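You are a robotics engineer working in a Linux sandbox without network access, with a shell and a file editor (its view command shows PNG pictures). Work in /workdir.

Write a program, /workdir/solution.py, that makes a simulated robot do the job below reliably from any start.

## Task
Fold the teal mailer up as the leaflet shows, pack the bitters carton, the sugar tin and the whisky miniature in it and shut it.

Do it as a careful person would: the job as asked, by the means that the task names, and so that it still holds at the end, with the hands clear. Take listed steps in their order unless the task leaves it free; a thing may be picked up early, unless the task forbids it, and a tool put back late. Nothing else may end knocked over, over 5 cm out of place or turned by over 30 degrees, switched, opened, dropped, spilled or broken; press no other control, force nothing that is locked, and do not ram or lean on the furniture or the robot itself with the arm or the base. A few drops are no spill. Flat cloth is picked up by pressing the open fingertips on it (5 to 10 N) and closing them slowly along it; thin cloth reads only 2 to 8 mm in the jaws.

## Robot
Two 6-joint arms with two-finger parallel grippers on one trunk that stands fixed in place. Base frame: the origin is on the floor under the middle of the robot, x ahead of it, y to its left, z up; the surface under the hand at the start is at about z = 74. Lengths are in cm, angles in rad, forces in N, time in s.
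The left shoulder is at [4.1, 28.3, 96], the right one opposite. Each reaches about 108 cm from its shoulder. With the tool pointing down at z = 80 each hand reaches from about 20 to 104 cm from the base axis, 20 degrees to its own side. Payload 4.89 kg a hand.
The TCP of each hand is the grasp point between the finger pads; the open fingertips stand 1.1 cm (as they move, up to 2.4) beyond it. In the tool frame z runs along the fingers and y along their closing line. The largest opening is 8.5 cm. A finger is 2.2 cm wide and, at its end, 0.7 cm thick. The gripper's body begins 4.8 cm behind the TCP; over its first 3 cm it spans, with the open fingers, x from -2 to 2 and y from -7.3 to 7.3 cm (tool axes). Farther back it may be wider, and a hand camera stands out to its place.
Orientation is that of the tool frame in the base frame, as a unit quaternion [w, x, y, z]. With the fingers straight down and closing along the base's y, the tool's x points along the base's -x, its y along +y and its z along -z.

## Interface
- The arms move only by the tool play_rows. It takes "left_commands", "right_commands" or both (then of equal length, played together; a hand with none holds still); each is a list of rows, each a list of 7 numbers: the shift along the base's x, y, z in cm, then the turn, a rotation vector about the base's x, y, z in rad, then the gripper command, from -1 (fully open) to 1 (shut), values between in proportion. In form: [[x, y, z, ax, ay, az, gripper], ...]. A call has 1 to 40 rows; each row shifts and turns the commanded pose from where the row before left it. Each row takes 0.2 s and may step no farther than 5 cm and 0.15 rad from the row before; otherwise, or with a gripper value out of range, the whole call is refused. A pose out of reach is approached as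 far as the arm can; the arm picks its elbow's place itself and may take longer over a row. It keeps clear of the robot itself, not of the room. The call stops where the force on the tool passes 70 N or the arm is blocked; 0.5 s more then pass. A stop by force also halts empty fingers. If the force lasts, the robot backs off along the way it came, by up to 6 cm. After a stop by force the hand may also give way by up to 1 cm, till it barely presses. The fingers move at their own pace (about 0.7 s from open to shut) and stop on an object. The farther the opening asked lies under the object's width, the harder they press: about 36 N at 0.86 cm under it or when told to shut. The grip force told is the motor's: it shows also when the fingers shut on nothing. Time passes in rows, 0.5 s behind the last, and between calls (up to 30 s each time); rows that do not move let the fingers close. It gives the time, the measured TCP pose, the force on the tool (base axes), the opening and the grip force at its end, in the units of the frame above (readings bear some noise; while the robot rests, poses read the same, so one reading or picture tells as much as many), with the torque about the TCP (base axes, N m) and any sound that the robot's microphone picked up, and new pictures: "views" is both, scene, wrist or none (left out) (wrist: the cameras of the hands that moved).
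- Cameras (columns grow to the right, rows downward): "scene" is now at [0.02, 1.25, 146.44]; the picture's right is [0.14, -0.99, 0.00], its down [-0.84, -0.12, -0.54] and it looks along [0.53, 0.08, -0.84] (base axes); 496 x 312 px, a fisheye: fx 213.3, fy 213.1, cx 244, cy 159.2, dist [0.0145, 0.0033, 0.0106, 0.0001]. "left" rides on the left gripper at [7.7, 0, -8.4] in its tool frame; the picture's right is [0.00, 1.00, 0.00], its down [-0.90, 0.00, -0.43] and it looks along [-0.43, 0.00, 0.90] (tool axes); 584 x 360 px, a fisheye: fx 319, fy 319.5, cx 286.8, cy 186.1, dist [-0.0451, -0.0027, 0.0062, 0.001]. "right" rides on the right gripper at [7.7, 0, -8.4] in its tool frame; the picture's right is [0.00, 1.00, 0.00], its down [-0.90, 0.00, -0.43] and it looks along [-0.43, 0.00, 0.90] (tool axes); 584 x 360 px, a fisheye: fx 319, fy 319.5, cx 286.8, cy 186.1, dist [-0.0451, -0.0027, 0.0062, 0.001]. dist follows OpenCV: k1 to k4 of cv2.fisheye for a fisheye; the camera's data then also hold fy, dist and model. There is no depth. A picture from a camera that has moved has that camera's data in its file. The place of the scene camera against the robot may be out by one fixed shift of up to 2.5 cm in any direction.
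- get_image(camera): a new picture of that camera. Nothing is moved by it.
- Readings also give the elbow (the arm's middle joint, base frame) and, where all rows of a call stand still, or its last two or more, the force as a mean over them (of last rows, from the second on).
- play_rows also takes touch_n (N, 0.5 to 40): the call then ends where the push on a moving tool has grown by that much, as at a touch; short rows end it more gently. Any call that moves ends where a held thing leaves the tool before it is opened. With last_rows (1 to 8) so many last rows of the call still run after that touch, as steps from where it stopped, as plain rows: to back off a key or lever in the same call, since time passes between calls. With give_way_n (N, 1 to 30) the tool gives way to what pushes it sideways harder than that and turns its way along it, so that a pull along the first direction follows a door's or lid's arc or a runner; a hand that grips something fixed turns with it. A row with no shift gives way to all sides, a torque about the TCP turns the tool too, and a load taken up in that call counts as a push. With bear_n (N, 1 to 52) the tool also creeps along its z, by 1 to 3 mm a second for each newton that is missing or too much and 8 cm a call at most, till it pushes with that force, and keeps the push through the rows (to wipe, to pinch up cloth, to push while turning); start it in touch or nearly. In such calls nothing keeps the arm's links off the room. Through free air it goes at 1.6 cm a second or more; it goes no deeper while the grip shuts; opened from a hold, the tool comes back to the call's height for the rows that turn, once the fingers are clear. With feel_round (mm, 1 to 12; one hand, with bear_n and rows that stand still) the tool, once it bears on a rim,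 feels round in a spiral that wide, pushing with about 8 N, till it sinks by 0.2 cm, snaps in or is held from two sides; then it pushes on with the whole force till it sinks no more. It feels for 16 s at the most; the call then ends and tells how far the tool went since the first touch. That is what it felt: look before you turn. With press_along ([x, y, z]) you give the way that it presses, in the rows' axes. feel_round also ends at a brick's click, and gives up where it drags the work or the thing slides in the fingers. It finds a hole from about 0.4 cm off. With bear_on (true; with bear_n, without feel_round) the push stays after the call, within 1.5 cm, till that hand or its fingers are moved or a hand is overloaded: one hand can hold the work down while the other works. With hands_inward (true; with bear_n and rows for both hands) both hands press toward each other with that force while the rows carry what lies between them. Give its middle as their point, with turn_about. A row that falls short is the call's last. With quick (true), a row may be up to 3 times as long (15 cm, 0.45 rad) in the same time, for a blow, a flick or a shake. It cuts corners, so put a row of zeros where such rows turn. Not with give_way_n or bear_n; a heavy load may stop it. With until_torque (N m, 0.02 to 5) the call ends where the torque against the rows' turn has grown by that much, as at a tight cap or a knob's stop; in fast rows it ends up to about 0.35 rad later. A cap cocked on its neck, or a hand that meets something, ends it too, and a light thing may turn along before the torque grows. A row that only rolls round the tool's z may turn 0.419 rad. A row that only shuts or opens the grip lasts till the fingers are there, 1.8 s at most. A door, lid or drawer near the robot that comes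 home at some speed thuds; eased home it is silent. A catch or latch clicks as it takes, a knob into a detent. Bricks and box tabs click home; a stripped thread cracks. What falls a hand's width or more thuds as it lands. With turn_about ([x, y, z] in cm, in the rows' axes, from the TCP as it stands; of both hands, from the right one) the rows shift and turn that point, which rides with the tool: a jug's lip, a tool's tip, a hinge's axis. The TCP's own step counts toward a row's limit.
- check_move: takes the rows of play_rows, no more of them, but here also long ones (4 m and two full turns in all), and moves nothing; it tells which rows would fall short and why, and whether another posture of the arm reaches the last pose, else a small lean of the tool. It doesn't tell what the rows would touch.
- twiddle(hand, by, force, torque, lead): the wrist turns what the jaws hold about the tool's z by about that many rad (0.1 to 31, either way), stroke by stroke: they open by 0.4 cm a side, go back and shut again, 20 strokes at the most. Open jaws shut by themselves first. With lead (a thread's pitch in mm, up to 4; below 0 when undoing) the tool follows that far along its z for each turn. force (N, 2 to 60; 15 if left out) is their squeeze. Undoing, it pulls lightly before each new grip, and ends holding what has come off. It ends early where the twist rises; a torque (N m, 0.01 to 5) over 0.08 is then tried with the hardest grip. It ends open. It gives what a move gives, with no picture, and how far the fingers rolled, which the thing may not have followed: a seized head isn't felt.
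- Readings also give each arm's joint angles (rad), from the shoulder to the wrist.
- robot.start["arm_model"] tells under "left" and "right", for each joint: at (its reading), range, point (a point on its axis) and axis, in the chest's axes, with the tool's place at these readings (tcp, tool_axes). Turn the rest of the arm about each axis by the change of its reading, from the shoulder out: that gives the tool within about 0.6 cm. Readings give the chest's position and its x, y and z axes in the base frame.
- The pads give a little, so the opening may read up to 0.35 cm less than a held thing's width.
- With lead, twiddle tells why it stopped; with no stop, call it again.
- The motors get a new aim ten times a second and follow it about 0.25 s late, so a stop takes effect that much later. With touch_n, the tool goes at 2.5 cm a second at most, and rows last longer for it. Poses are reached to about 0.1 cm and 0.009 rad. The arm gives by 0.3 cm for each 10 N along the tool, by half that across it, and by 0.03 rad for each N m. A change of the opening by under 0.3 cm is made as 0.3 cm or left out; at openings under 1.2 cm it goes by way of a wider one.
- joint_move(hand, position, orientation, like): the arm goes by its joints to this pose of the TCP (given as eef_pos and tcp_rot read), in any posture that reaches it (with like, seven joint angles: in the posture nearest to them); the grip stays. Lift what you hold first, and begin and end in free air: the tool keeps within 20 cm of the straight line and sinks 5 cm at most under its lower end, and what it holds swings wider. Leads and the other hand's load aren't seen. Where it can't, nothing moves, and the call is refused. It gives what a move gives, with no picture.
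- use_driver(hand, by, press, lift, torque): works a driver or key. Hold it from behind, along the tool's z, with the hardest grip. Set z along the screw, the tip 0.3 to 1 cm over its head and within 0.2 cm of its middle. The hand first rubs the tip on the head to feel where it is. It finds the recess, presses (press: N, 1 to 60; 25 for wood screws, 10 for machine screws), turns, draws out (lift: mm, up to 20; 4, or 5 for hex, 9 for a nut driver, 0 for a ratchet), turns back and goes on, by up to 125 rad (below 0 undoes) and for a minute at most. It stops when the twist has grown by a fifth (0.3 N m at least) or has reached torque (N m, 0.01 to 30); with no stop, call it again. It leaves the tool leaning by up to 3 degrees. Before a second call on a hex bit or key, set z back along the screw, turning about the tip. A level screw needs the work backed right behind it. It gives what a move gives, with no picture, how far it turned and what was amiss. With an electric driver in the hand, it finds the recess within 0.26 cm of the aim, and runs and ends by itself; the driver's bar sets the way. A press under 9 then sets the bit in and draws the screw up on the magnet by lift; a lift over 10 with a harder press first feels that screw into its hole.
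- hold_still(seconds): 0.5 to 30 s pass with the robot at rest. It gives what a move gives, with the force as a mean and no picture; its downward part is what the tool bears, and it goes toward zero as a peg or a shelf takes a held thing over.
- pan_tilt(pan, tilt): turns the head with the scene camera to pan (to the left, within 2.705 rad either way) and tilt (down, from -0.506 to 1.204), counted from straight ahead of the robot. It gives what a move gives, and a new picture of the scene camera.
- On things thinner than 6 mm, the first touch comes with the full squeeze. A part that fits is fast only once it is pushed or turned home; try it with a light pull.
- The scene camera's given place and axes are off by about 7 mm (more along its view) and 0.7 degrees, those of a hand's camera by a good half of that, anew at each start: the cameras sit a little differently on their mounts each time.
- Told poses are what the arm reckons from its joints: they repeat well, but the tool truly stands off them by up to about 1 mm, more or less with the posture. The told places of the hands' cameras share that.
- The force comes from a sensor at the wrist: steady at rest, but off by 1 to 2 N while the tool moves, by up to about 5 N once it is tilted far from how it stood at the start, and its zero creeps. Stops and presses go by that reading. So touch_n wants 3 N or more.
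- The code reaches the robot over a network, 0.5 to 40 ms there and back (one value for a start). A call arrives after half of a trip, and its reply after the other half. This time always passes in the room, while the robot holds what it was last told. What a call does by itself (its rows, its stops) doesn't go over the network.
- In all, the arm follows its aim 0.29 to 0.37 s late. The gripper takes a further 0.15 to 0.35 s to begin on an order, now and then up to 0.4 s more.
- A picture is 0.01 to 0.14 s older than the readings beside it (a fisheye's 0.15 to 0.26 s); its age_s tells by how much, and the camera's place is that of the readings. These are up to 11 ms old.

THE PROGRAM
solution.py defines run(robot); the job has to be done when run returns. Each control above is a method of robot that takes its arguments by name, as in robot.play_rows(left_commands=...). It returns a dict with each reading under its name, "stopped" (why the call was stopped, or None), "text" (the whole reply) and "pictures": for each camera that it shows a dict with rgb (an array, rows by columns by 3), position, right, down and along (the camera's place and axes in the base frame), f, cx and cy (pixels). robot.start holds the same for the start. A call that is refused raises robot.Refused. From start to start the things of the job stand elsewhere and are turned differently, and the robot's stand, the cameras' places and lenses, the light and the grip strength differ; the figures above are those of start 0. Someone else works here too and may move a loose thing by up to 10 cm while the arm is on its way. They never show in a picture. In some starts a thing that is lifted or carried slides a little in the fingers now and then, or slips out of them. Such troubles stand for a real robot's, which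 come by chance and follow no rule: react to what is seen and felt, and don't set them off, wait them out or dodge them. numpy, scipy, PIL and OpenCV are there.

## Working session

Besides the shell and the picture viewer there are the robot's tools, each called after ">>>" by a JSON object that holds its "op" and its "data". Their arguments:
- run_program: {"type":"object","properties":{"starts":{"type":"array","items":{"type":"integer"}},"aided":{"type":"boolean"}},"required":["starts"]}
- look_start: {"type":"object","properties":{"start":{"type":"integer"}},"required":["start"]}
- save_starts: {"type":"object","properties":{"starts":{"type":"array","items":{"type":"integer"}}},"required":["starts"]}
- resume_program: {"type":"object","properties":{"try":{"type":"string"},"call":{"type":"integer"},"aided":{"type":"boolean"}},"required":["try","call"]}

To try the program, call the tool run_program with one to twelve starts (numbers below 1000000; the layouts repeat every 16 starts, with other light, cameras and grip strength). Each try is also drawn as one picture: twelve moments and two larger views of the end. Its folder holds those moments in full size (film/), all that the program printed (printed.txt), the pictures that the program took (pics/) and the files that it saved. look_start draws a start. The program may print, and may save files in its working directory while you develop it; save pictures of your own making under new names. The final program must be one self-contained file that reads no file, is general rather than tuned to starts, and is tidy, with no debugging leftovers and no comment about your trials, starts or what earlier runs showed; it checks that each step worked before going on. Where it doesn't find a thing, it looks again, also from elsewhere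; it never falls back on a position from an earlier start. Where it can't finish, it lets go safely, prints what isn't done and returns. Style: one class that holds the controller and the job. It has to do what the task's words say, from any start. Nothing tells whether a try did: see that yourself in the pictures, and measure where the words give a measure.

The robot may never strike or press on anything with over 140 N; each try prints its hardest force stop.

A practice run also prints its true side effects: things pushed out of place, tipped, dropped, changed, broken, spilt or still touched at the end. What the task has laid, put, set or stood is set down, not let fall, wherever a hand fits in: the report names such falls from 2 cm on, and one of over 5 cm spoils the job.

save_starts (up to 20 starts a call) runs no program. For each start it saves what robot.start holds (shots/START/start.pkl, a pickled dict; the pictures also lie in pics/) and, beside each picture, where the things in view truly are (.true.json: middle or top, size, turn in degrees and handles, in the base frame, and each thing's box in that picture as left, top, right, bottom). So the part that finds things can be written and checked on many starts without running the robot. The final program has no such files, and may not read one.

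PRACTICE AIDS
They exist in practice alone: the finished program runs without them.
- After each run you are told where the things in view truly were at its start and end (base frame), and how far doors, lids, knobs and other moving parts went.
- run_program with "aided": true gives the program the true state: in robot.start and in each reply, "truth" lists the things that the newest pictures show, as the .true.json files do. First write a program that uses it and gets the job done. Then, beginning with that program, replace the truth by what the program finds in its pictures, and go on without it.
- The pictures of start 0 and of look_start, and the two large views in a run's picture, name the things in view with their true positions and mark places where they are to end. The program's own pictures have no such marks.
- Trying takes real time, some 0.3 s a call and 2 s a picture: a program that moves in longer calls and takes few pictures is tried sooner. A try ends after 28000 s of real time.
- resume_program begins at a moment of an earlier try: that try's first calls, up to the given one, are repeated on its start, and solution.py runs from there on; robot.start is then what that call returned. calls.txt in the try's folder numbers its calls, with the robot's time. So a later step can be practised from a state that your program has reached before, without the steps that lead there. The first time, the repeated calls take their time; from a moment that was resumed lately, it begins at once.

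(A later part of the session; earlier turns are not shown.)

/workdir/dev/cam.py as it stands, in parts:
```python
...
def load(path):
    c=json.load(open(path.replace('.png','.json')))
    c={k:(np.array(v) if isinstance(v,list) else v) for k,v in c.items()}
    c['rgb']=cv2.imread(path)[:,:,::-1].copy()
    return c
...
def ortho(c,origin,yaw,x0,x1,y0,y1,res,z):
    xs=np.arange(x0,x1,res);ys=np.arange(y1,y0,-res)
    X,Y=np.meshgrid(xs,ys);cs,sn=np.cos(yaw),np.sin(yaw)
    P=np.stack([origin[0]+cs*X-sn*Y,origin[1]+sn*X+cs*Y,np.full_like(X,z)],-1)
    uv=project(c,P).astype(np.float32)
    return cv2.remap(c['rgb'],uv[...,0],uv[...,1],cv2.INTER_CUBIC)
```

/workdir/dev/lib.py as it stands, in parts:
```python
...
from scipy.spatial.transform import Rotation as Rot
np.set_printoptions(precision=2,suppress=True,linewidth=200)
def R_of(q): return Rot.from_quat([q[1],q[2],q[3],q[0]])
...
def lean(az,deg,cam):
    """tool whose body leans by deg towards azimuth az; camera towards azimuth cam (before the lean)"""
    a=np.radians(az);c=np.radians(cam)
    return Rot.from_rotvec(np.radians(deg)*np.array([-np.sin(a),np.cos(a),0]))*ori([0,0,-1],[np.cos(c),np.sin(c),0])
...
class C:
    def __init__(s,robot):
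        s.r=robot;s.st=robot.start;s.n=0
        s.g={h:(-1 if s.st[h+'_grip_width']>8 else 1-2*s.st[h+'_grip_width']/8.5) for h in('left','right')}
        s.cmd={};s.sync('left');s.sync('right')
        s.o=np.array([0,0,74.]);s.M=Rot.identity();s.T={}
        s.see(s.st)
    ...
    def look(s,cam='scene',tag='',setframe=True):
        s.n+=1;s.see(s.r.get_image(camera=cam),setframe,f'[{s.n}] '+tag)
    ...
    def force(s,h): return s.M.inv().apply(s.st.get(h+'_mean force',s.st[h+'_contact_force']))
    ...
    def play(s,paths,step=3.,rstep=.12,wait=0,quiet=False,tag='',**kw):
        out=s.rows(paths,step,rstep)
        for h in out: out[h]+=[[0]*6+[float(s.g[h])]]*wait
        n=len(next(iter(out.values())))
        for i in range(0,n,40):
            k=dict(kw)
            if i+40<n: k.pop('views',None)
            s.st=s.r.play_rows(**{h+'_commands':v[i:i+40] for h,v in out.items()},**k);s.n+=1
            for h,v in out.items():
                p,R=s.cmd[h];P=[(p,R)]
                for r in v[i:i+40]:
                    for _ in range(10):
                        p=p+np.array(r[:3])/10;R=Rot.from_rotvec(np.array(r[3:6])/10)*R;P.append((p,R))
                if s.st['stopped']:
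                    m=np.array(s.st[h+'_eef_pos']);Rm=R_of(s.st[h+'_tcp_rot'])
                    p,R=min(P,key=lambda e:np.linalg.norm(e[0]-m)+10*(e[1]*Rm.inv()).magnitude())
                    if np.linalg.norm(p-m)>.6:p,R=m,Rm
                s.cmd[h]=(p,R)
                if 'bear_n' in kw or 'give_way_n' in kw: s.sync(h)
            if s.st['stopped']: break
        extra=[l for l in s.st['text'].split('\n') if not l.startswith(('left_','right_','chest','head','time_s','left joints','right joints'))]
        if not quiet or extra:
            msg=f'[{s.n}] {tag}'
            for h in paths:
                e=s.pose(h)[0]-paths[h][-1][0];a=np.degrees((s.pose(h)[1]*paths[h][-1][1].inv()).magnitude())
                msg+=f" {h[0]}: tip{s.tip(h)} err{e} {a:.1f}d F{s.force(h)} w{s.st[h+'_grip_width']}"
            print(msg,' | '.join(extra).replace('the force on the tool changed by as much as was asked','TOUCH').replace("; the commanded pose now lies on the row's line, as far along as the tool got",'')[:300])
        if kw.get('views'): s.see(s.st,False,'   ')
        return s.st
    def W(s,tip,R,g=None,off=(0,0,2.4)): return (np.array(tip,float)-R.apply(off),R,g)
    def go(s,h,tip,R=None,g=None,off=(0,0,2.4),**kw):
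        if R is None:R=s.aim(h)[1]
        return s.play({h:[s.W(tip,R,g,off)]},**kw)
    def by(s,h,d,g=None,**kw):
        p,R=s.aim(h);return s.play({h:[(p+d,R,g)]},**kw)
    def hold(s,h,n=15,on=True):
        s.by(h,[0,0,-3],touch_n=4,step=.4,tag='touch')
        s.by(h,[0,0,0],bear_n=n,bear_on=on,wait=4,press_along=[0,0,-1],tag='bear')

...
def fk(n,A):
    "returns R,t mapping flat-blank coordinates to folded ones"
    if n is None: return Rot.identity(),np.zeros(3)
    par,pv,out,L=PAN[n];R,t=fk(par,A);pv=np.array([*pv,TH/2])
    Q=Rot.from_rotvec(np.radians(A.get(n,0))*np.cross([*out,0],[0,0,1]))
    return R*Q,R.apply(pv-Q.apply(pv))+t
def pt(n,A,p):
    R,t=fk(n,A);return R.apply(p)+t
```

>>> {"op": "run_program", "data": {"starts": [0], "aided": true}}

```text
start 0: the program ran to its end; ended at 93 s after 22 calls; force stops 0; side effects: wj gift is still touched; picture: runs/006_start0/film.png
truly, at the start (base frame, cm): teal mailer middle [60.6, 5.2, 74.1], turned -81.0 degrees; bitters carton middle [70.7, -33.0, 74.9], turned -9.0 degrees; teal mailer inside top [61.0, 5.3, 74.3], turned -81.0 degrees; sugar tin middle [56.6, -27.0, 74.9], turned -95.0 degrees; whisky miniature middle [75.1, 43.9, 75.0], turned 24.0 degrees; teal mailer left inner wall middle [57.7, 24.7, 74.1], turned to 0.0 degrees (shut 90.0, open 0.0); teal mailer left wall top middle [58.2, 21.2, 74.1], turned to 0.0 degrees (shut 90.0, open 0.0); teal mailer left front ear middle [50.2, 15.3, 74.1], turned to -0.0 degrees (shut 90.0, open 0.0); teal mailer left outer wall middle [58.8, 17.7, 74.1], turned to -0.0 degrees (shut 90.0, open 0.0); teal mailer left back ear middle [67.6, 17.9, 74.1], turned to 0.0 degrees (shut 90.0, open 0.0); teal mailer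 front wall middle [51.9, 3.9, 74.1], turned to 0.0 degrees (shut 90.0, open 0.0); teal mailer right inner wall middle [63.6, -14.3, 74.1], turned to 0.0 degrees (shut 90.0, open 0.0); teal mailer right front ear middle [53.7, -7.5, 74.1], turned to -0.0 degrees (shut 90.0, open 0.0); teal mailer right wall top middle [63.0, -10.8, 74.1], turned to 0.0 degrees (shut 90.0, open 0.0); teal mailer back wall middle [69.4, 6.5, 74.1], turned to -0.0 degrees (shut 90.0, open 0.0); teal mailer right outer wall middle [62.5, -7.2, 74.1], turned to -0.0 degrees (shut 90.0, open 0.0)
truly, at the end (base frame, cm): teal mailer middle [60.8, 5.3, 74.1], turned -82.0 degrees; bitters carton middle [70.7, -33.0, 74.9], turned -9.0 degrees; teal mailer inside top [61.2, 5.4, 74.3], turned -82.0 degrees; sugar tin middle [56.6, -27.0, 74.9], turned -95.0 degrees; whisky miniature middle [75.1, 43.9, 75.0], turned 24.0 degrees; teal mailer back wall middle [69.6, 6.6, 74.1], turned to 0.0 degrees (shut 90.0, open 0.0); teal mailer front wall middle [52.0, 4.0, 74.2], turned to 0.8 degrees (shut 90.0, open 0.0); teal mailer left front ear middle [50.5, 15.4, 74.2], turned to -0.0 degrees (shut 90.0, open 0.0); teal mailer right outer wall middle [62.7, -7.2, 74.2], turned to 0.0 degrees (shut 90.0, open 0.0); teal mailer right back ear middle [71.2, -4.8, 74.2], turned to 0.0 degrees (shut 90.0, open 0.0); teal mailer left back ear middle [67.8, 18.0, 74.2], turned to 0.0 degrees (shut 90.0, open 0.0); teal mailer left outer wall middle [59.0, 17.8, 74.2], turned to 0.0 degrees (shut 90.0, open 0.0); teal mailer lid middle [78.3, 7.9, 74.2], turned to -0.0 degrees (shut 90.0, open 0.0); teal mailer right wall top middle [63.2, -10.7, 74.2], turned to -0.0 degrees (shut 90.0, open 0.0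); teal mailer right front ear middle [53.8, -7.4, 74.2], turned to -0.0 degrees (shut 90.0, open 0.0); teal mailer left wall top middle [58.4, 21.3, 74.2], turned to -0.0 degrees (shut 90.0, open 0.0)
truly, parts that move: teal mailer left inner wall turns from 90 (shut) to 0 (open) degrees: 0 at the start, 0 to 0 on the way, 0 at the end; teal mailer left wall top turns from 90 (shut) to 0 (open) degrees: 0 at the start, 0 to 0 on the way, -0 at the end; teal mailer left front ear turns from 90 (shut) to 0 (open) degrees: -0 at the start, -0 to -0 on the way, -0 at the end; teal mailer left outer wall turns from 90 (shut) to 0 (open) degrees: -0 at the start, -0 to -0 on the way, 0 at the end; teal mailer left back ear turns from 90 (shut) to 0 (open) degrees: 0 at the start, 0 to 0 on the way, 0 at the end; teal mailer front wall turns from 90 (shut) to 0 (open) degrees: 0 at the start, 0 to 0.9 on the way, 0.8 at the end; teal mailer right inner wall turns from 90 (shut) to 0 (open) degrees: 0 at the start, 0 to 0 on the way, 0 at the end; teal mailer right front ear turns from 90 (shut) to 0 (open) degrees: -0 at the start, -0 to -0 on the way, -0 at the end
 box [60.6, 5.2, 74.1] -81.0 t 0 
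[3] touch r: tip[ 1.06  2.04 -0.55] err[ 0.07 -0.02  2.18] 0.2d F[-1.1   0.07  0.9 ] w8.52 stopped in row 4 (right hand): TOUCH
[4] bear r: tip[ 1.02  2.05 -0.65] err[ 0.02 -0.02 -0.1 ] 0.4d F[ 1.48 -6.86 19.72] w8.55 
[7] edge l: tip[ -3.06 -13.16   0.03] err[-0.05 -1.07  0.03] 0.1d F[ 0.48 -0.18 -0.6 ] w0.0 stopped in row 8 (left hand): TOUCH
L 6.405617121799013
[8] push l: tip[ -3.05 -13.11   0.03] err[-0.04 -0.19 -0.01] 0.2d F[ 0.41 -4.61  0.41] w0.0 
[9] 30 l: tip[ -3.02 -11.94   2.48] err[-0.02  0.02  0.02] 0.1d F[-0.22 -0.64 -0.67] w0.0 
    box [60.8, 5.3, 74.1] -82.0 t 0 F=1
[10] 60 l: tip[-2.97 -9.24  3.83] err[ 0.03 -0.    0.09] 0.1d F[-0.52 -0.72 -0.85] w0.0 
    box [60.8, 5.3, 74.1] -82.0 t 0 F=1
[11] to60 l: tip[-2.97 -9.24  3.83] err[ 0.03 -0.    0.09] 0.1d F[-0.54 -0.72 -0.83] w0.0 
    box [60.8, 5.3, 74.1] -82.0 t 0 F=1
    box [60.8, 5.3, 74.1] -82.0 t 0 F=1
[13] to90 l: tip[-3.06 -6.76  4.54] err[-0.06  0.01  0.05] 0.1d F[-0.08 -0.66 -0.76] w0.0 
    box [60.8, 5.3, 74.1] -82.0 t 0 F=1
    box [60.8, 5.3, 74.1] -82.0 t 0 F=1
[15] to110 l: tip[-2.99 -5.08  4.31] err[0.01 0.02 0.07] 0.1d F[-0.03 -0.65 -0.71] w0.0 
    box [60.8, 5.3, 74.1] -82.0 t 0 F=1
    box [60.8, 5.3, 74.1] -82.0 t 0 F=1
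[17] to130 l: tip[-3.05 -3.61  3.52] err[-0.05  0.01  0.08] 0.1d F[-0.24 -0.51 -0.22] w0.0 
    box [60.8, 5.3, 74.1] -82.0 t 0 F=1
    box [60.8, 5.3, 74.1] -82.0 t 0 F=1
[19] to150 l: tip[-3.04 -2.45  2.21] err[-0.04  0.04  0.03] 0.1d F[-0.4  -0.43 -0.23] w0.0 
    box [60.8, 5.3, 74.1] -82.0 t 0 F=1
    box [60.8, 5.3, 74.1] -82.0 t 0 F=1
[21]  box [60.8, 5.3, 74.1] -82.0 t 0 F=1
```

```bash
cd /workdir; cat > solution.py <<'E'
import sys; sys.path.insert(0,'/workdir/dev')
from lib import *
def run(robot):
    c=C(robot)
    X=-3
    c.play({'right':[c.W([1,2.5,10],lean(90,20,-90),-1,(0,0,1.1))],'left':[c.W([X,-14,10],lean(-90,-2,-90),1)]},quiet=True)
    c.go('right',[1,2.5,1.5],off=(0,0,1.1),quiet=True)
    c.hold('right',25)
    c.go('left',[X,-13.6,1.],quiet=True)
    c.go('left',[X,-13.6,0.],step=.3,quiet=True)
    c.by('left',[0,1.5,0],touch_n=4,step=.1,tag='edge')
    off=(-1.1,0,2.4)
    fw=list(c.M.apply([0,1,0]))
    c.by('left',[0,0,0],bear_n=5,press_along=fw,wait=8,tag='bear',views='wrist')
    print(c.force('right'))
    for k in range(4):
        c.by('left',[0,0,.5],bear_n=5,press_along=fw,step=.1,wait=2,tag='lift',views='wrist')
E
```

```text
(no output)
```

>>> {"op": "run_program", "data": {"starts": [0], "aided": true}}

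```text
start 0: the program ran to its end; ended at 23 s after 12 calls; force stops 0; side effects: wj gift is still touched; picture: runs/007_start0/film.png
truly, at the start (base frame, cm): teal mailer middle [60.6, 5.2, 74.1], turned -81.0 degrees; bitters carton middle [70.7, -33.0, 74.9], turned -9.0 degrees; teal mailer inside top [61.0, 5.3, 74.3], turned -81.0 degrees; sugar tin middle [56.6, -27.0, 74.9], turned -95.0 degrees; whisky miniature middle [75.1, 43.9, 75.0], turned 24.0 degrees; teal mailer left inner wall middle [57.7, 24.7, 74.1], turned to 0.0 degrees (shut 90.0, open 0.0); teal mailer left wall top middle [58.2, 21.2, 74.1], turned to 0.0 degrees (shut 90.0, open 0.0); teal mailer left front ear middle [50.2, 15.3, 74.1], turned to -0.0 degrees (shut 90.0, open 0.0); teal mailer left outer wall middle [58.8, 17.7, 74.1], turned to -0.0 degrees (shut 90.0, open 0.0); teal mailer left back ear middle [67.6, 17.9, 74.1], turned to 0.0 degrees (shut 90.0, open 0.0); teal mailer front wall middle [51.9, 3.9, 74.1], turned to 0.0 degrees (shut 90.0, open 0.0); teal mailer right inner wall middle [63.6, -14.3, 74.1], turned to 0.0 degrees (shut 90.0, open 0.0); teal mailer right front ear middle [53.7, -7.5, 74.1], turned to -0.0 degrees (shut 90.0, open 0.0); teal mailer right wall top middle [63.0, -10.8, 74.1], turned to 0.0 degrees (shut 90.0, open 0.0); teal mailer back wall middle [69.4, 6.5, 74.1], turned to -0.0 degrees (shut 90.0, open 0.0); teal mailer right outer wall middle [62.5, -7.2, 74.1], turned to -0.0 degrees (shut 90.0, open 0.0)
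truly, at the end (base frame, cm): teal mailer middle [60.8, 5.3, 74.1], turned -82.0 degrees; bitters carton middle [70.7, -33.0, 74.9], turned -9.0 degrees; teal mailer inside top [61.2, 5.4, 74.3], turned -82.0 degrees; sugar tin middle [56.6, -27.0, 74.9], turned -95.0 degrees; whisky miniature middle [75.1, 43.9, 75.0], turned 24.0 degrees; teal mailer front wall middle [52.0, 4.0, 74.2], turned to 1.1 degrees (shut 90.0, open 0.0); teal mailer back wall middle [69.6, 6.6, 74.1], turned to 0.0 degrees (shut 90.0, open 0.0); teal mailer left front ear middle [50.4, 15.4, 74.2], turned to 0.0 degrees (shut 90.0, open 0.0); teal mailer right outer wall middle [62.6, -7.2, 74.1], turned to 0.0 degrees (shut 90.0, open 0.0); teal mailer right back ear middle [71.1, -4.8, 74.1], turned to 0.0 degrees (shut 90.0, open 0.0); teal mailer left back ear middle [67.8, 17.9, 74.2], turned to 0.0 degrees (shut 90.0, open 0.0); teal mailer left outer wall middle [58.9, 17.8, 74.2], turned to 0.0 degrees (shut 90.0, open 0.0); teal mailer right front ear middle [53.8, -7.4, 74.2], turned to 0.0 degrees (shut 90.0, open 0.0); teal mailer right wall top middle [63.1, -10.7, 74.2], turned to -0.0 degrees (shut 90.0, open 0.0); teal mailer left wall top middle [58.4, 21.3, 74.2], turned to -0.0 degrees (shut 90.0, open 0.0); teal mailer right lid wing middle [79.8, -2.6, 74.2], turned to 0.0 degrees (shut 90.0, open 0.0)
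truly, parts that move: teal mailer left inner wall turns from 90 (shut) to 0 (open) degrees: 0 at the start, 0 to 0 on the way, 0 at the end; teal mailer left wall top turns from 90 (shut) to 0 (open) degrees: 0 at the start, 0 to 0 on the way, -0 at the end; teal mailer left front ear turns from 90 (shut) to 0 (open) degrees: -0 at the start, -0 to -0 on the way, 0 at the end; teal mailer left outer wall turns from 90 (shut) to 0 (open) degrees: -0 at the start, -0 to -0 on the way, 0 at the end; teal mailer left back ear turns from 90 (shut) to 0 (open) degrees: 0 at the start, 0 to 0 on the way, 0 at the end; teal mailer front wall turns from 90 (shut) to 0 (open) degrees: 0 at the start, 0 to 3 on the way, 1.1 at the end; teal mailer right inner wall turns from 90 (shut) to 0 (open) degrees: 0 at the start, 0 to 0 on the way, 0 at the end; teal mailer right front ear turns from 90 (shut) to 0 (open) degrees: -0 at the start, -0 to -0 on the way, 0 at the end
 box [60.6, 5.2, 74.1] -81.0 t 0 
[3] touch r: tip[ 1.03  2.07 -0.58] err[0.03 0.01 2.15] 0.2d F[-0.74  0.42  0.6 ] w8.52 stopped in row 4 (right hand): TOUCH
[4] bear r: tip[ 1.01  2.07 -0.66] err[ 0.01 -0.01 -0.07] 0.5d F[ 2.01 -6.84 19.82] w8.55 
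[7] edge l: tip[ -3.01 -13.14   0.07] err[-0.01 -1.04  0.07] 0.1d F[ 0.66 -0.31 -0.4 ] w0.0 stopped in row 8 (left hand): TOUCH
[8] bear l: tip[ -3.03 -13.09   0.  ] err[-0.03  0.06  0.  ] 0.2d F[ 0.3  -4.18  0.13] w0.0 
    box [60.7, 5.3, 74.1] -82.0 t 0 
[ 1.81 -4.4  24.49]
[9] lift l: tip[ -3.05 -13.06   0.41] err[-0.02  0.03 -0.09] 0.2d F[ 0.85 -4.81 -0.64] w0.0 
    box [60.8, 5.3, 74.1] -82.0 t 0 F=3
[10] lift l: tip[ -2.95 -12.28   1.08] err[0.1  0.76 0.17] 0.6d F[ 0.49 -0.1  -0.11] w0.0 
    box [60.8, 5.3, 74.1] -82.0 t 0 F=1
[11] lift l: tip[ -3.02 -11.35   1.53] err[-0.07  0.93 -0.05] 0.2d F[ 0.41 -0.11 -0.55] w0.0 
    box [60.8, 5.3, 74.1] -82.0 t 0 F=1
[12] lift l: tip[ -3.   -10.39   2.07] err[0.02 0.96 0.04] 0.0d F[ 0.39 -0.65 -0.01] w0.0 
    box [60.8, 5.3, 74.1] -82.0 t 0 F=1
```

```bash
cd /workdir; cat > solution.py <<'E'
import sys; sys.path.insert(0,'/workdir/dev')
from lib import *
def run(robot):
    c=C(robot)
    X=-3
    c.play({'right':[c.W([1,2.5,10],lean(90,10,-90),-1,(0,0,1.1))],'left':[c.W([X,-24,10],lean(-90,28,-90),1)]},quiet=True)
    c.go('right',[1,2.5,1.5],off=(0,0,1.1),quiet=True)
    c.hold('right',8,False)
    c.by('right',[0,-4,0],bear_n=8,press_along=[0,0,-1],step=.4,tag='drag',views='wrist')
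    c.by('right',[0,0,0],bear_n=25,press_along=[0,0,-1],wait=5,bear_on=True,tag='hold')
    c.look('scene')
    off=(-1.1,0,2.4);L=6.4
    def P(a,s=1.5,lam=28):
        R=lean(-90,lam,-90);A={'F':a}
        e=pt('F',A,[X,-5.66-L,0])
        d=R.apply([0,0,1]) if a<90-lam else fk('F',A)[0].apply([0,1,0])
        return c.W(e+s*d,R,1,off)
    p,R,g=P(-3)
    c.play({'left':[(p+[0,-2,5],R,g),(p+[0,-2,0],R,g),(p,R,g)]},wait=6,step=1,tag='0')
    a0=-3
    for top in (4,8,15,30,60,90,110,130,150):
        c.play({'left':[P(a) for a in np.linspace(a0,top,max(2,(top-a0)//5))]},wait=8,step=.6,tag='to%d'%top,views='wrist')
        a0=max(-3,top-75)
        c.play({'left':[P(a) for a in np.linspace(top,a0,max(2,(top-a0)//5))]},wait=8,step=.6,quiet=top<150,views='wrist')
    robot.hold_still(seconds=30);c.look('left')
E
sed -i 's/^            for h in paths:\n                e=/XX/' dev/lib.py; python3 - <<'E'
s=open('/workdir/dev/lib.py').read()
s=s.replace("""err{e} {a:.1f}d F{s.force(h)} w{s.st[h+'_grip_width']}\"""","""\"+(f"err{e} {a:.1f}d " if np.linalg.norm(e)>.2 or a>1 else "")+f"F{s.force(h)}"+(f" w{s.st[h+'_grip_width']}" if 0<s.st[h+'_grip_width']<8.4 else "")""")
s=s.replace("precision=2","precision=2,sign=None") if False else s
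open('/workdir/dev/lib.py','w').write(s)
E
python3 -c "import sys;sys.path.insert(0,'dev');import lib"
```

```text
(no output)
```

>>> {"op": "run_program", "data": {"starts": [0], "aided": true}}

```text
start 0: the program ran to its end; ended at 137 s after 28 calls; force stops 0; side effects: wj gift is still touched; picture: runs/008_start0/film.png
truly, at the start (base frame, cm): teal mailer middle [60.6, 5.2, 74.1], turned -81.0 degrees; bitters carton middle [70.7, -33.0, 74.9], turned -9.0 degrees; teal mailer inside top [61.0, 5.3, 74.3], turned -81.0 degrees; sugar tin middle [56.6, -27.0, 74.9], turned -95.0 degrees; whisky miniature middle [75.1, 43.9, 75.0], turned 24.0 degrees; teal mailer left inner wall middle [57.7, 24.7, 74.1], turned to 0.0 degrees (shut 90.0, open 0.0); teal mailer left wall top middle [58.2, 21.2, 74.1], turned to 0.0 degrees (shut 90.0, open 0.0); teal mailer left front ear middle [50.2, 15.3, 74.1], turned to -0.0 degrees (shut 90.0, open 0.0); teal mailer left outer wall middle [58.8, 17.7, 74.1], turned to -0.0 degrees (shut 90.0, open 0.0); teal mailer left back ear middle [67.6, 17.9, 74.1], turned to 0.0 degrees (shut 90.0, open 0.0); teal mailer front wall middle [51.9, 3.9, 74.1], turned to 0.0 degrees (shut 90.0, open 0.0); teal mailer right inner wall middle [63.6, -14.3, 74.1], turned to 0.0 degrees (shut 90.0, open 0.0); teal mailer right front ear middle [53.7, -7.5, 74.1], turned to -0.0 degrees (shut 90.0, open 0.0); teal mailer right wall top middle [63.0, -10.8, 74.1], turned to 0.0 degrees (shut 90.0, open 0.0); teal mailer back wall middle [69.4, 6.5, 74.1], turned to -0.0 degrees (shut 90.0, open 0.0); teal mailer right outer wall middle [62.5, -7.2, 74.1], turned to -0.0 degrees (shut 90.0, open 0.0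)
truly, at the end (base frame, cm): teal mailer middle [57.4, 4.9, 74.1], turned -82.0 degrees; bitters carton middle [70.7, -33.0, 74.9], turned -9.0 degrees; teal mailer inside top [57.8, 4.9, 74.3], turned -82.0 degrees; sugar tin middle [56.6, -27.0, 74.9], turned -95.0 degrees; whisky miniature middle [75.1, 43.9, 75.0], turned 24.0 degrees; teal mailer front wall middle [51.3, 4.0, 77.3], turned to 80.1 degrees (shut 90.0, open 0.0); teal mailer back wall middle [66.2, 6.1, 74.1], turned to 0.0 degrees (shut 90.0, open 0.0); teal mailer left front ear middle [49.5, 15.4, 77.2], turned to -5.9 degrees (shut 90.0, open 0.0); teal mailer right outer wall middle [59.1, -7.6, 74.2], turned to 0.0 degrees (shut 90.0, open 0.0); teal mailer right back ear middle [67.6, -5.3, 74.2], turned to 0.0 degrees (shut 90.0, open 0.0); teal mailer right front ear middle [52.6, -7.4, 77.2], turned to -5.9 degrees (shut 90.0, open 0.0); teal mailer left outer wall middle [55.7, 17.4, 74.2], turned to 0.0 degrees (shut 90.0, open 0.0); teal mailer left back ear middle [64.5, 17.4, 74.2], turned to 0.0 degrees (shut 90.0, open 0.0); teal mailer right wall top middle [59.6, -11.2, 74.2], turned to -0.0 degrees (shut 90.0, open 0.0); teal mailer lid middle [74.9, 7.2, 74.2], turned to -0.0 degrees (shut 90.0, open 0.0); teal mailer left wall top middle [55.2, 20.9, 74.2], turned to -0.0 degrees (shut 90.0, open 0.0)
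truly, parts that move: teal mailer left inner wall turns from 90 (shut) to 0 (open) degrees: 0 at the start, 0 to 0 on the way, 0 at the end; teal mailer left wall top turns from 90 (shut) to 0 (open) degrees: 0 at the start, 0 to 0 on the way, -0 at the end; teal mailer left front ear turns from 90 (shut) to 0 (open) degrees: -0 at the start, -19.2 to -0 on the way, -5.9 at the end; teal mailer left outer wall turns from 90 (shut) to 0 (open) degrees: -0 at the start, -0 to -0 on the way, 0 at the end; teal mailer left back ear turns from 90 (shut) to 0 (open) degrees: 0 at the start, 0 to 0 on the way, 0 at the end; teal mailer front wall turns from 90 (shut) to 0 (open) degrees: 0 at the start, 0 to 143.7 on the way, 80.1 at the end; teal mailer right inner wall turns from 90 (shut) to 0 (open) degrees: 0 at the start, 0 to 0 on the way, 0 at the end; teal mailer right front ear turns from 90 (shut) to 0 (open) degrees: -0 at the start, -19.2 to -0 on the way, -5.9 at the end
 box [60.6, 5.2, 74.1] -81.0 t 0 
[3] touch r: tip[ 1.    2.33 -0.8 ] err[0.   0.06 1.98] 0.1d F[-0.18  0.13  1.  ] stopped in row 5 (right hand): TOUCH
[4] bear r: tip[ 1.    2.34 -0.84] F[ 0.54 -2.22  7.29] 
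[5] drag r: tip[ 0.98 -1.49 -0.95] F[-0.46  3.51  6.9 ] 
    box [57.3, 4.8, 74.1] -82.0 t 0 
[6] hold r: tip[ 0.97 -1.5  -0.99] F[ 0.66 -1.47 21.74] 
[7]  box [57.3, 4.8, 74.1] -82.0 t 0 
[8] 0 l: tip[ -3.09 -12.43  -2.17] F[-0.48 -0.45 -0.49] 
[9] to4 l: tip[ -3.11 -12.45  -1.43] F[-0.24 -2.15 -1.59] 
    box [57.3, 4.8, 74.1] -82.0 t 0 F=3
    box [57.3, 4.8, 74.1] -82.0 t 0 F=1
[11] to8 l: tip[ -3.12 -12.4   -1.04] F[-0.14 -2.25 -2.72] 
    box [57.3, 4.8, 74.1] -82.0 t 0 F=7
    box [57.3, 4.8, 74.1] -82.0 t 0 F=1
[13] to15 l: tip[ -3.07 -12.3   -0.25] F[-0.29 -3.02 -3.88] 
    box [57.4, 4.8, 74.2] -82.0 t 0 F=13
    box [57.4, 4.8, 74.1] -82.0 t 0 F=1
[15] to30 l: tip[ -3.13 -11.75   1.3 ] err[-0.13 -0.2  -0.08] 0.2d F[-2.18 -5.54 -2.15] 
    box [57.4, 4.8, 74.1] -82.0 t 0 F=28
    box [57.4, 4.8, 74.1] -82.0 t 0 F=12
[17] to60 l: tip[-3.08 -9.45  3.73] err[-0.08 -0.2  -0.04] 0.2d F[ 0.62 -4.23 -1.52] 
    box [57.4, 4.9, 74.1] -82.0 t 0 F=58
    box [57.4, 4.9, 74.1] -82.0 t 0 F=29
[19] to90 l: tip[-3.06 -6.98  4.59] err[-0.07 -0.2   0.07] 0.1d F[-0.3  -4.77 -0.02] 
    box [57.4, 4.9, 74.1] -82.0 t 0 F=86
    box [57.4, 4.9, 74.1] -82.0 t 0 F=45
[21] to110 l: tip[-3.01 -5.27  4.4 ] err[-0.01 -0.18  0.12] 0.2d F[-0.05 -3.94  1.59] 
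    box [57.4, 4.9, 74.1] -82.0 t 0 F=106
    box [57.4, 4.9, 74.1] -82.0 t 0 F=57
[23] to130 l: tip[-3.   -3.71  3.57] F[-0.1  -2.4   2.25] 
    box [57.4, 4.9, 74.1] -82.0 t 0 F=127
    box [57.4, 4.9, 74.1] -82.0 t 0 F=69
[25] to150 l: tip[-3.03 -2.65  2.53] err[-0.03 -0.2   0.33] 0.3d F[-0.96 -8.03  8.08] 
    box [57.4, 4.9, 74.1] -82.0 t 0 F=144 LFe=-19 RFe=-19
[26]  l: tip[-3.05 -8.13  4.28] F[-0.35 -0.52 -0.33] 
    box [57.4, 4.9, 74.1] -82.0 t 0 F=80 LFe=-6 RFe=-6
[27]  box [57.4, 4.9, 74.1] -82.0 t 0 F=80 LFe=-6 RFe=-6
```

```bash
cd /workdir
cat > solution.py <<'E'
import sys; sys.path.insert(0,'/workdir/dev')
from lib import *
def run(robot):
    c=C(robot)
    X=-3
    off=(-1.1,0,2.4);L=6.4
    def P(a,s=1.5,lam=28):
        R=lean(-90,lam,-90);A={'F':a}
        e=pt('F',A,[X,-5.66-L,0])
        d=R.apply([0,0,1]) if a<90-lam else fk('F',A)[0].apply([0,1,0])
        return c.W(e+s*d,R,1,off)
    p,R,g=P(-3)
    c.play({'left':[(p+[0,-2,5],R,g),(p+[0,-2,0],R,g),(p,R,g)]},wait=6,step=1,tag='0')
    a0=-3
    for top,t in ((125,0),(125,0),(125,30),(135,0),(140,0),(145,0),(152,0),(160,0),(168,0)):
        c.play({'left':[P(a) for a in np.linspace(a0,top,max(2,(top-a0)//8))]},wait=4,step=1,tag='to%d'%top,views='wrist')
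        if t: robot.hold_still(seconds=t);print(robot.hold_still(seconds=1)['left_contact_force'])
        if top==152: c.look('right',setframe=False)
        a0=55
        c.play({'left':[P(a) for a in np.linspace(top,a0,max(2,(top-a0)//8))]},wait=4,step=1,quiet=True,views='wrist')
E
```

```text
(no output)
```

>>> {"op": "resume_program", "data": {"try": "008_start0", "call": 7, "aided": true}}

```text
start 0: the program ran to its end; ended at 116 s after 22 calls; force stops 0; side effects: wj gift is still touched; picture: runs/009_start0/film.png
truly, at the start (base frame, cm): teal mailer middle [60.6, 5.2, 74.1], turned -81.0 degrees; bitters carton middle [70.7, -33.0, 74.9], turned -9.0 degrees; teal mailer inside top [61.0, 5.3, 74.3], turned -81.0 degrees; sugar tin middle [56.6, -27.0, 74.9], turned -95.0 degrees; whisky miniature middle [75.1, 43.9, 75.0], turned 24.0 degrees; teal mailer left inner wall middle [57.7, 24.7, 74.1], turned to 0.0 degrees (shut 90.0, open 0.0); teal mailer left wall top middle [58.2, 21.2, 74.1], turned to 0.0 degrees (shut 90.0, open 0.0); teal mailer left front ear middle [50.2, 15.3, 74.1], turned to -0.0 degrees (shut 90.0, open 0.0); teal mailer left outer wall middle [58.8, 17.7, 74.1], turned to -0.0 degrees (shut 90.0, open 0.0); teal mailer left back ear middle [67.6, 17.9, 74.1], turned to 0.0 degrees (shut 90.0, open 0.0); teal mailer front wall middle [51.9, 3.9, 74.1], turned to 0.0 degrees (shut 90.0, open 0.0); teal mailer right inner wall middle [63.6, -14.3, 74.1], turned to 0.0 degrees (shut 90.0, open 0.0); teal mailer right front ear middle [53.7, -7.5, 74.1], turned to -0.0 degrees (shut 90.0, open 0.0); teal mailer right wall top middle [63.0, -10.8, 74.1], turned to 0.0 degrees (shut 90.0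, open 0.0); teal mailer back wall middle [69.4, 6.5, 74.1], turned to -0.0 degrees (shut 90.0, open 0.0); teal mailer right outer wall middle [62.5, -7.2, 74.1], turned to -0.0 degrees (shut 90.0, open 0.0)
truly, at the end (base frame, cm): teal mailer middle [57.4, 4.9, 74.1], turned -82.0 degrees; bitters carton middle [70.7, -33.0, 74.9], turned -9.0 degrees; teal mailer inside top [57.8, 4.9, 74.3], turned -82.0 degrees; sugar tin middle [56.6, -27.0, 74.9], turned -95.0 degrees; whisky miniature middle [75.1, 43.9, 75.0], turned 24.0 degrees; teal mailer front wall middle [51.9, 4.1, 77.4], turned to 90.9 degrees (shut 90.0, open 0.0); teal mailer back wall middle [66.2, 6.1, 74.1], turned to 0.0 degrees (shut 90.0, open 0.0); teal mailer left front ear middle [49.0, 14.9, 77.3], turned to -34.8 degrees (shut 90.0, open 0.0); teal mailer right outer wall middle [59.1, -7.6, 74.2], turned to 0.0 degrees (shut 90.0, open 0.0); teal mailer right back ear middle [67.6, -5.4, 74.2], turned to 0.0 degrees (shut 90.0, open 0.0); teal mailer right front ear middle [51.9, -7.0, 77.3], turned to -34.8 degrees (shut 90.0, open 0.0); teal mailer left outer wall middle [55.7, 17.3, 74.2], turned to 0.0 degrees (shut 90.0, open 0.0); teal mailer left back ear middle [64.5, 17.4, 74.2], turned to 0.0 degrees (shut 90.0, open 0.0); teal mailer right wall top middle [59.6, -11.2, 74.2], turned to -0.0 degrees (shut 90.0, open 0.0); teal mailer lid middle [74.9, 7.2, 74.2], turned to -0.0 degrees (shut 90.0, open 0.0); teal mailer left wall top middle [55.2, 20.9, 74.2], turned to -0.0 degrees (shut 90.0, open 0.0)
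truly, parts that move: teal mailer left inner wall turns from 90 (shut) to 0 (open) degrees: 0 at the start, 0 to 0 on the way, 0 at the end; teal mailer left wall top turns from 90 (shut) to 0 (open) degrees: 0 at the start, 0 to 0 on the way, -0 at the end; teal mailer left front ear turns from 90 (shut) to 0 (open) degrees: -0 at the start, -72.5 to -0 on the way, -34.8 at the end; teal mailer left outer wall turns from 90 (shut) to 0 (open) degrees: -0 at the start, -0 to -0 on the way, 0 at the end; teal mailer left back ear turns from 90 (shut) to 0 (open) degrees: 0 at the start, 0 to 0 on the way, 0 at the end; teal mailer front wall turns from 90 (shut) to 0 (open) degrees: 0 at the start, 0 to 159.6 on the way, 90.9 at the end; teal mailer right inner wall turns from 90 (shut) to 0 (open) degrees: 0 at the start, 0 to 0 on the way, 0 at the end; teal mailer right front ear turns from 90 (shut) to 0 (open) degrees: -0 at the start, -72.5 to -0 on the way, -34.8 at the end
 box [57.3, 4.8, 74.1] -82.0 t 0 
[1] 0 l: tip[ -3.04 -12.34  -2.17] F[-0.46 -0.49 -0.61] 
[2] to125 l: tip[-3.06 -4.01  3.78] F[-0.23 -3.38  1.06] 
    box [57.4, 4.8, 74.1] -82.0 t 0 F=123
    box [57.4, 4.8, 74.1] -82.0 t 0 F=64
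[4] to125 l: tip[-3.   -4.02  3.79] F[-0.17 -3.82  0.33] 
    box [57.4, 4.8, 74.1] -82.0 t 0 F=123
    box [57.4, 4.8, 74.1] -82.0 t 0 F=68
[6] to125 l: tip[-3.05 -4.    3.76] F[-0.55 -3.05  1.08] 
    box [57.4, 4.8, 74.1] -82.0 t 0 F=123
[-2.5, 0.3, 1.2]
    box [57.4, 4.8, 74.1] -82.0 t 0 F=73
[8] to135 l: tip[-3.09 -3.3   3.29] F[ 0.25 -3.21  0.85] 
    box [57.4, 4.8, 74.1] -82.0 t 0 F=133
    box [57.4, 4.8, 74.1] -82.0 t 0 F=76
[10] to140 l: tip[-3.05 -3.03  3.03] F[-0.06 -4.08  3.78] 
    box [57.4, 4.8, 74.1] -82.0 t 0 F=137 LFe=-4 RFe=-4
    box [57.4, 4.8, 74.1] -82.0 t 0 F=78 LFe=-1 RFe=-1
[12] to145 l: tip[-3.02 -2.78  2.75] err[-0.02 -0.08  0.2 ] 0.1d F[-0.89 -6.94  6.59] 
    box [57.4, 4.8, 74.1] -82.0 t 0 F=141 LFe=-12 RFe=-12
    box [57.4, 4.9, 74.1] -82.0 t 0 F=81 LFe=-1 RFe=-1
[14] to152 l: tip[-3.05 -2.52  2.43] err[-0.05 -0.15  0.38] 0.2d F[ -1.71 -10.81   9.57] 
    box [57.4, 4.9, 74.1] -82.0 t 0 F=146 LFe=-24 RFe=-24
[15]  box [57.4, 4.9, 74.1] -82.0 t 0 F=146 LFe=-25 RFe=-25
    box [57.4, 4.9, 74.1] -82.0 t 0 F=84 LFe=-8 RFe=-8
[17] to160 l: tip[-3.07 -2.24  1.97] err[-0.07 -0.16  0.54] 0.2d F[ -3.03 -12.67  15.13] 
    box [57.4, 4.9, 74.1] -82.0 t 0 F=152 LFe=-46 RFe=-46
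    box [57.4, 4.9, 74.1] -82.0 t 0 F=87 LFe=-21 RFe=-21
[19] to168 l: tip[-3.06 -2.08  1.6 ] err[-0.06 -0.21  0.82] 0.2d F[ -4.75 -12.84  23.3 ] 
    box [57.4, 4.9, 74.1] -82.0 t 0 F=160 LFe=-72 RFe=-72
    box [57.4, 4.9, 74.1] -82.0 t 0 F=91 LFe=-35 RFe=-35
```

```bash
cd /workdir; python3 - <<'E'
s=open('solution.py').read()
a=s.index("    for top,t in")
s=s[:a]+'''    for top,t in ((137,5),(137,10),(137,20),(137,30),(137,60),(137,0),(137,0),(137,0),(137,0),(137,120)):
        c.play({'left':[P(a) for a in np.linspace(a0,top,max(2,(top-a0)//8))]},wait=2,step=1.2,quiet=True,views='wrist' if t==5 else 'none')
        while t>0: robot.hold_still(seconds=min(t,30));t-=30
        a0=55
        c.play({'left':[P(a) for a in np.linspace(top,a0,max(2,(top-a0)//8))]},wait=2,step=1.2,quiet=True,views='wrist')
    for k in range(4): robot.hold_still(seconds=30)
    c.look('left')
'''
open('solution.py','w').write(s)
s=open('dev/lib.py').read()
s=s.replace("if kw.get('views'):","if kw.get('views','none')!='none':")
open('dev/lib.py','w').write(s)
E
```

```text
(no output)
```

>>> {"op": "resume_program", "data": {"try": "008_start0", "call": 7, "aided": true}}

```text
start 0: the program ran to its end; ended at 453 s after 36 calls; force stops 0; side effects: wj gift is still touched; picture: runs/010_start0/film.png
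truly, at the start (base frame, cm): teal mailer middle [60.6, 5.2, 74.1], turned -81.0 degrees; bitters carton middle [70.7, -33.0, 74.9], turned -9.0 degrees; teal mailer inside top [61.0, 5.3, 74.3], turned -81.0 degrees; sugar tin middle [56.6, -27.0, 74.9], turned -95.0 degrees; whisky miniature middle [75.1, 43.9, 75.0], turned 24.0 degrees; teal mailer left inner wall middle [57.7, 24.7, 74.1], turned to 0.0 degrees (shut 90.0, open 0.0); teal mailer left wall top middle [58.2, 21.2, 74.1], turned to 0.0 degrees (shut 90.0, open 0.0); teal mailer left front ear middle [50.2, 15.3, 74.1], turned to -0.0 degrees (shut 90.0, open 0.0); teal mailer left outer wall middle [58.8, 17.7, 74.1], turned to -0.0 degrees (shut 90.0, open 0.0); teal mailer left back ear middle [67.6, 17.9, 74.1], turned to 0.0 degrees (shut 90.0, open 0.0); teal mailer front wall middle [51.9, 3.9, 74.1], turned to 0.0 degrees (shut 90.0, open 0.0); teal mailer right inner wall middle [63.6, -14.3, 74.1], turned to 0.0 degrees (shut 90.0, open 0.0); teal mailer right front ear middle [53.7, -7.5, 74.1], turned to -0.0 degrees (shut 90.0, open 0.0); teal mailer right wall top middle [63.0, -10.8, 74.1], turned to 0.0 degrees (shut 90.0, open 0.0); teal mailer back wall middle [69.4, 6.5, 74.1], turned to -0.0 degrees (shut 90.0, open 0.0); teal mailer right outer wall middle [62.5, -7.2, 74.1], turned to -0.0 degrees (shut 90.0, open 0.0)
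truly, at the end (base frame, cm): teal mailer middle [57.4, 4.9, 74.1], turned -82.0 degrees; bitters carton middle [70.7, -33.0, 74.9], turned -9.0 degrees; teal mailer inside top [57.8, 4.9, 74.3], turned -82.0 degrees; sugar tin middle [56.6, -27.0, 74.9], turned -95.0 degrees; whisky miniature middle [75.1, 43.9, 75.0], turned 24.0 degrees; teal mailer front wall middle [51.3, 4.1, 77.3], turned to 80.2 degrees (shut 90.0, open 0.0); teal mailer back wall middle [66.3, 6.1, 74.1], turned to 0.0 degrees (shut 90.0, open 0.0); teal mailer left front ear middle [49.7, 15.5, 77.2], turned to -1.2 degrees (shut 90.0, open 0.0); teal mailer right outer wall middle [59.1, -7.6, 74.2], turned to 0.0 degrees (shut 90.0, open 0.0); teal mailer right back ear middle [67.7, -5.3, 74.2], turned to 0.1 degrees (shut 90.0, open 0.0); teal mailer right front ear middle [52.8, -7.3, 77.2], turned to -1.2 degrees (shut 90.0, open 0.0); teal mailer left outer wall middle [55.7, 17.4, 74.2], turned to 0.0 degrees (shut 90.0, open 0.0); teal mailer left back ear middle [64.6, 17.5, 74.2], turned to 0.0 degrees (shut 90.0, open 0.0); teal mailer right wall top middle [59.6, -11.1, 74.2], turned to -0.0 degrees (shut 90.0, open 0.0); teal mailer lid middle [74.9, 7.3, 74.2], turned to -0.0 degrees (shut 90.0, open 0.0); teal mailer left wall top middle [55.2, 20.9, 74.2], turned to -0.0 degrees (shut 90.0, open 0.0)
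truly, parts that move: teal mailer left inner wall turns from 90 (shut) to 0 (open) degrees: 0 at the start, 0 to 0 on the way, 0 at the end; teal mailer left wall top turns from 90 (shut) to 0 (open) degrees: 0 at the start, 0 to 0 on the way, -0 at the end; teal mailer left front ear turns from 90 (shut) to 0 (open) degrees: -0 at the start, -1.5 to -0 on the way, -1.2 at the end; teal mailer left outer wall turns from 90 (shut) to 0 (open) degrees: -0 at the start, -0 to -0 on the way, 0 at the end; teal mailer left back ear turns from 90 (shut) to 0 (open) degrees: 0 at the start, 0 to 0 on the way, 0 at the end; teal mailer front wall turns from 90 (shut) to 0 (open) degrees: 0 at the start, 0 to 135.1 on the way, 80.2 at the end; teal mailer right inner wall turns from 90 (shut) to 0 (open) degrees: 0 at the start, 0 to 0 on the way, 0 at the end; teal mailer right front ear turns from 90 (shut) to 0 (open) degrees: -0 at the start, -1.5 to -0 on the way, -1.2 at the end
 box [57.3, 4.8, 74.1] -82.0 t 0 
[1] 0 l: tip[ -3.02 -12.33  -2.17] F[-0.44 -0.42 -0.57] 
    box [57.4, 4.8, 74.1] -82.0 t 0 F=134
    box [57.4, 4.8, 74.1] -82.0 t 0 F=78
    box [57.4, 4.9, 74.1] -82.0 t 0 F=80
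    box [57.4, 4.9, 74.1] -82.0 t 0 F=80 LFe=-1 RFe=-1
    box [57.4, 4.9, 74.1] -82.0 t 0 F=80 LFe=-1 RFe=-1
    box [57.4, 4.9, 74.1] -82.0 t 0 F=80 LFe=-1 RFe=-1
    box [57.4, 4.9, 74.1] -82.0 t 0 F=80 LFe=-1 RFe=-1
    box [57.4, 4.9, 74.1] -82.0 t 0 F=80 LFe=-1 RFe=-1
    box [57.4, 4.9, 74.1] -82.0 t 0 F=80 LFe=-1 RFe=-1
    box [57.4, 4.9, 74.1] -82.0 t 0 F=80 LFe=-1 RFe=-1
    box [57.4, 4.9, 74.1] -82.0 t 0 F=80 LFe=-1 RFe=-1
[22]  box [57.4, 4.9, 74.1] -82.0 t 0 F=80 LFe=-1 RFe=-1
```

```bash
cd /workdir
cat > tmp/a.py <<'E'
import sys; sys.path.insert(0,'dev')
from cam import *
ims=[]
for i in range(16):
    c=load(f'shots/{i}/pics/000_scene.png')
    res=.4
    im=ortho(c,[0,0],-np.pi/2,-80,80,30,130,res,74)[:,:,::-1].copy()
    for x in range(40,130,20):
        cv2.line(im,(0,int((130-x)/res)),(400,int((130-x)/res)),(255,255,255),1);cv2.putText(im,str(x),(0,int((130-x)/res)),0,.35,(255,255,255),1)
    cv2.line(im,(200,0),(200,250),(255,255,255),1);cv2.putText(im,str(i),(370,15),0,.5,(0,255,255),1)
    ims.append(im)
cv2.imwrite('tmp/m.png',np.vstack([np.hstack(ims[r*4:r*4+4]) for r in range(4)]))
E
python3 tmp/a.py
```

```text
(no output)
```

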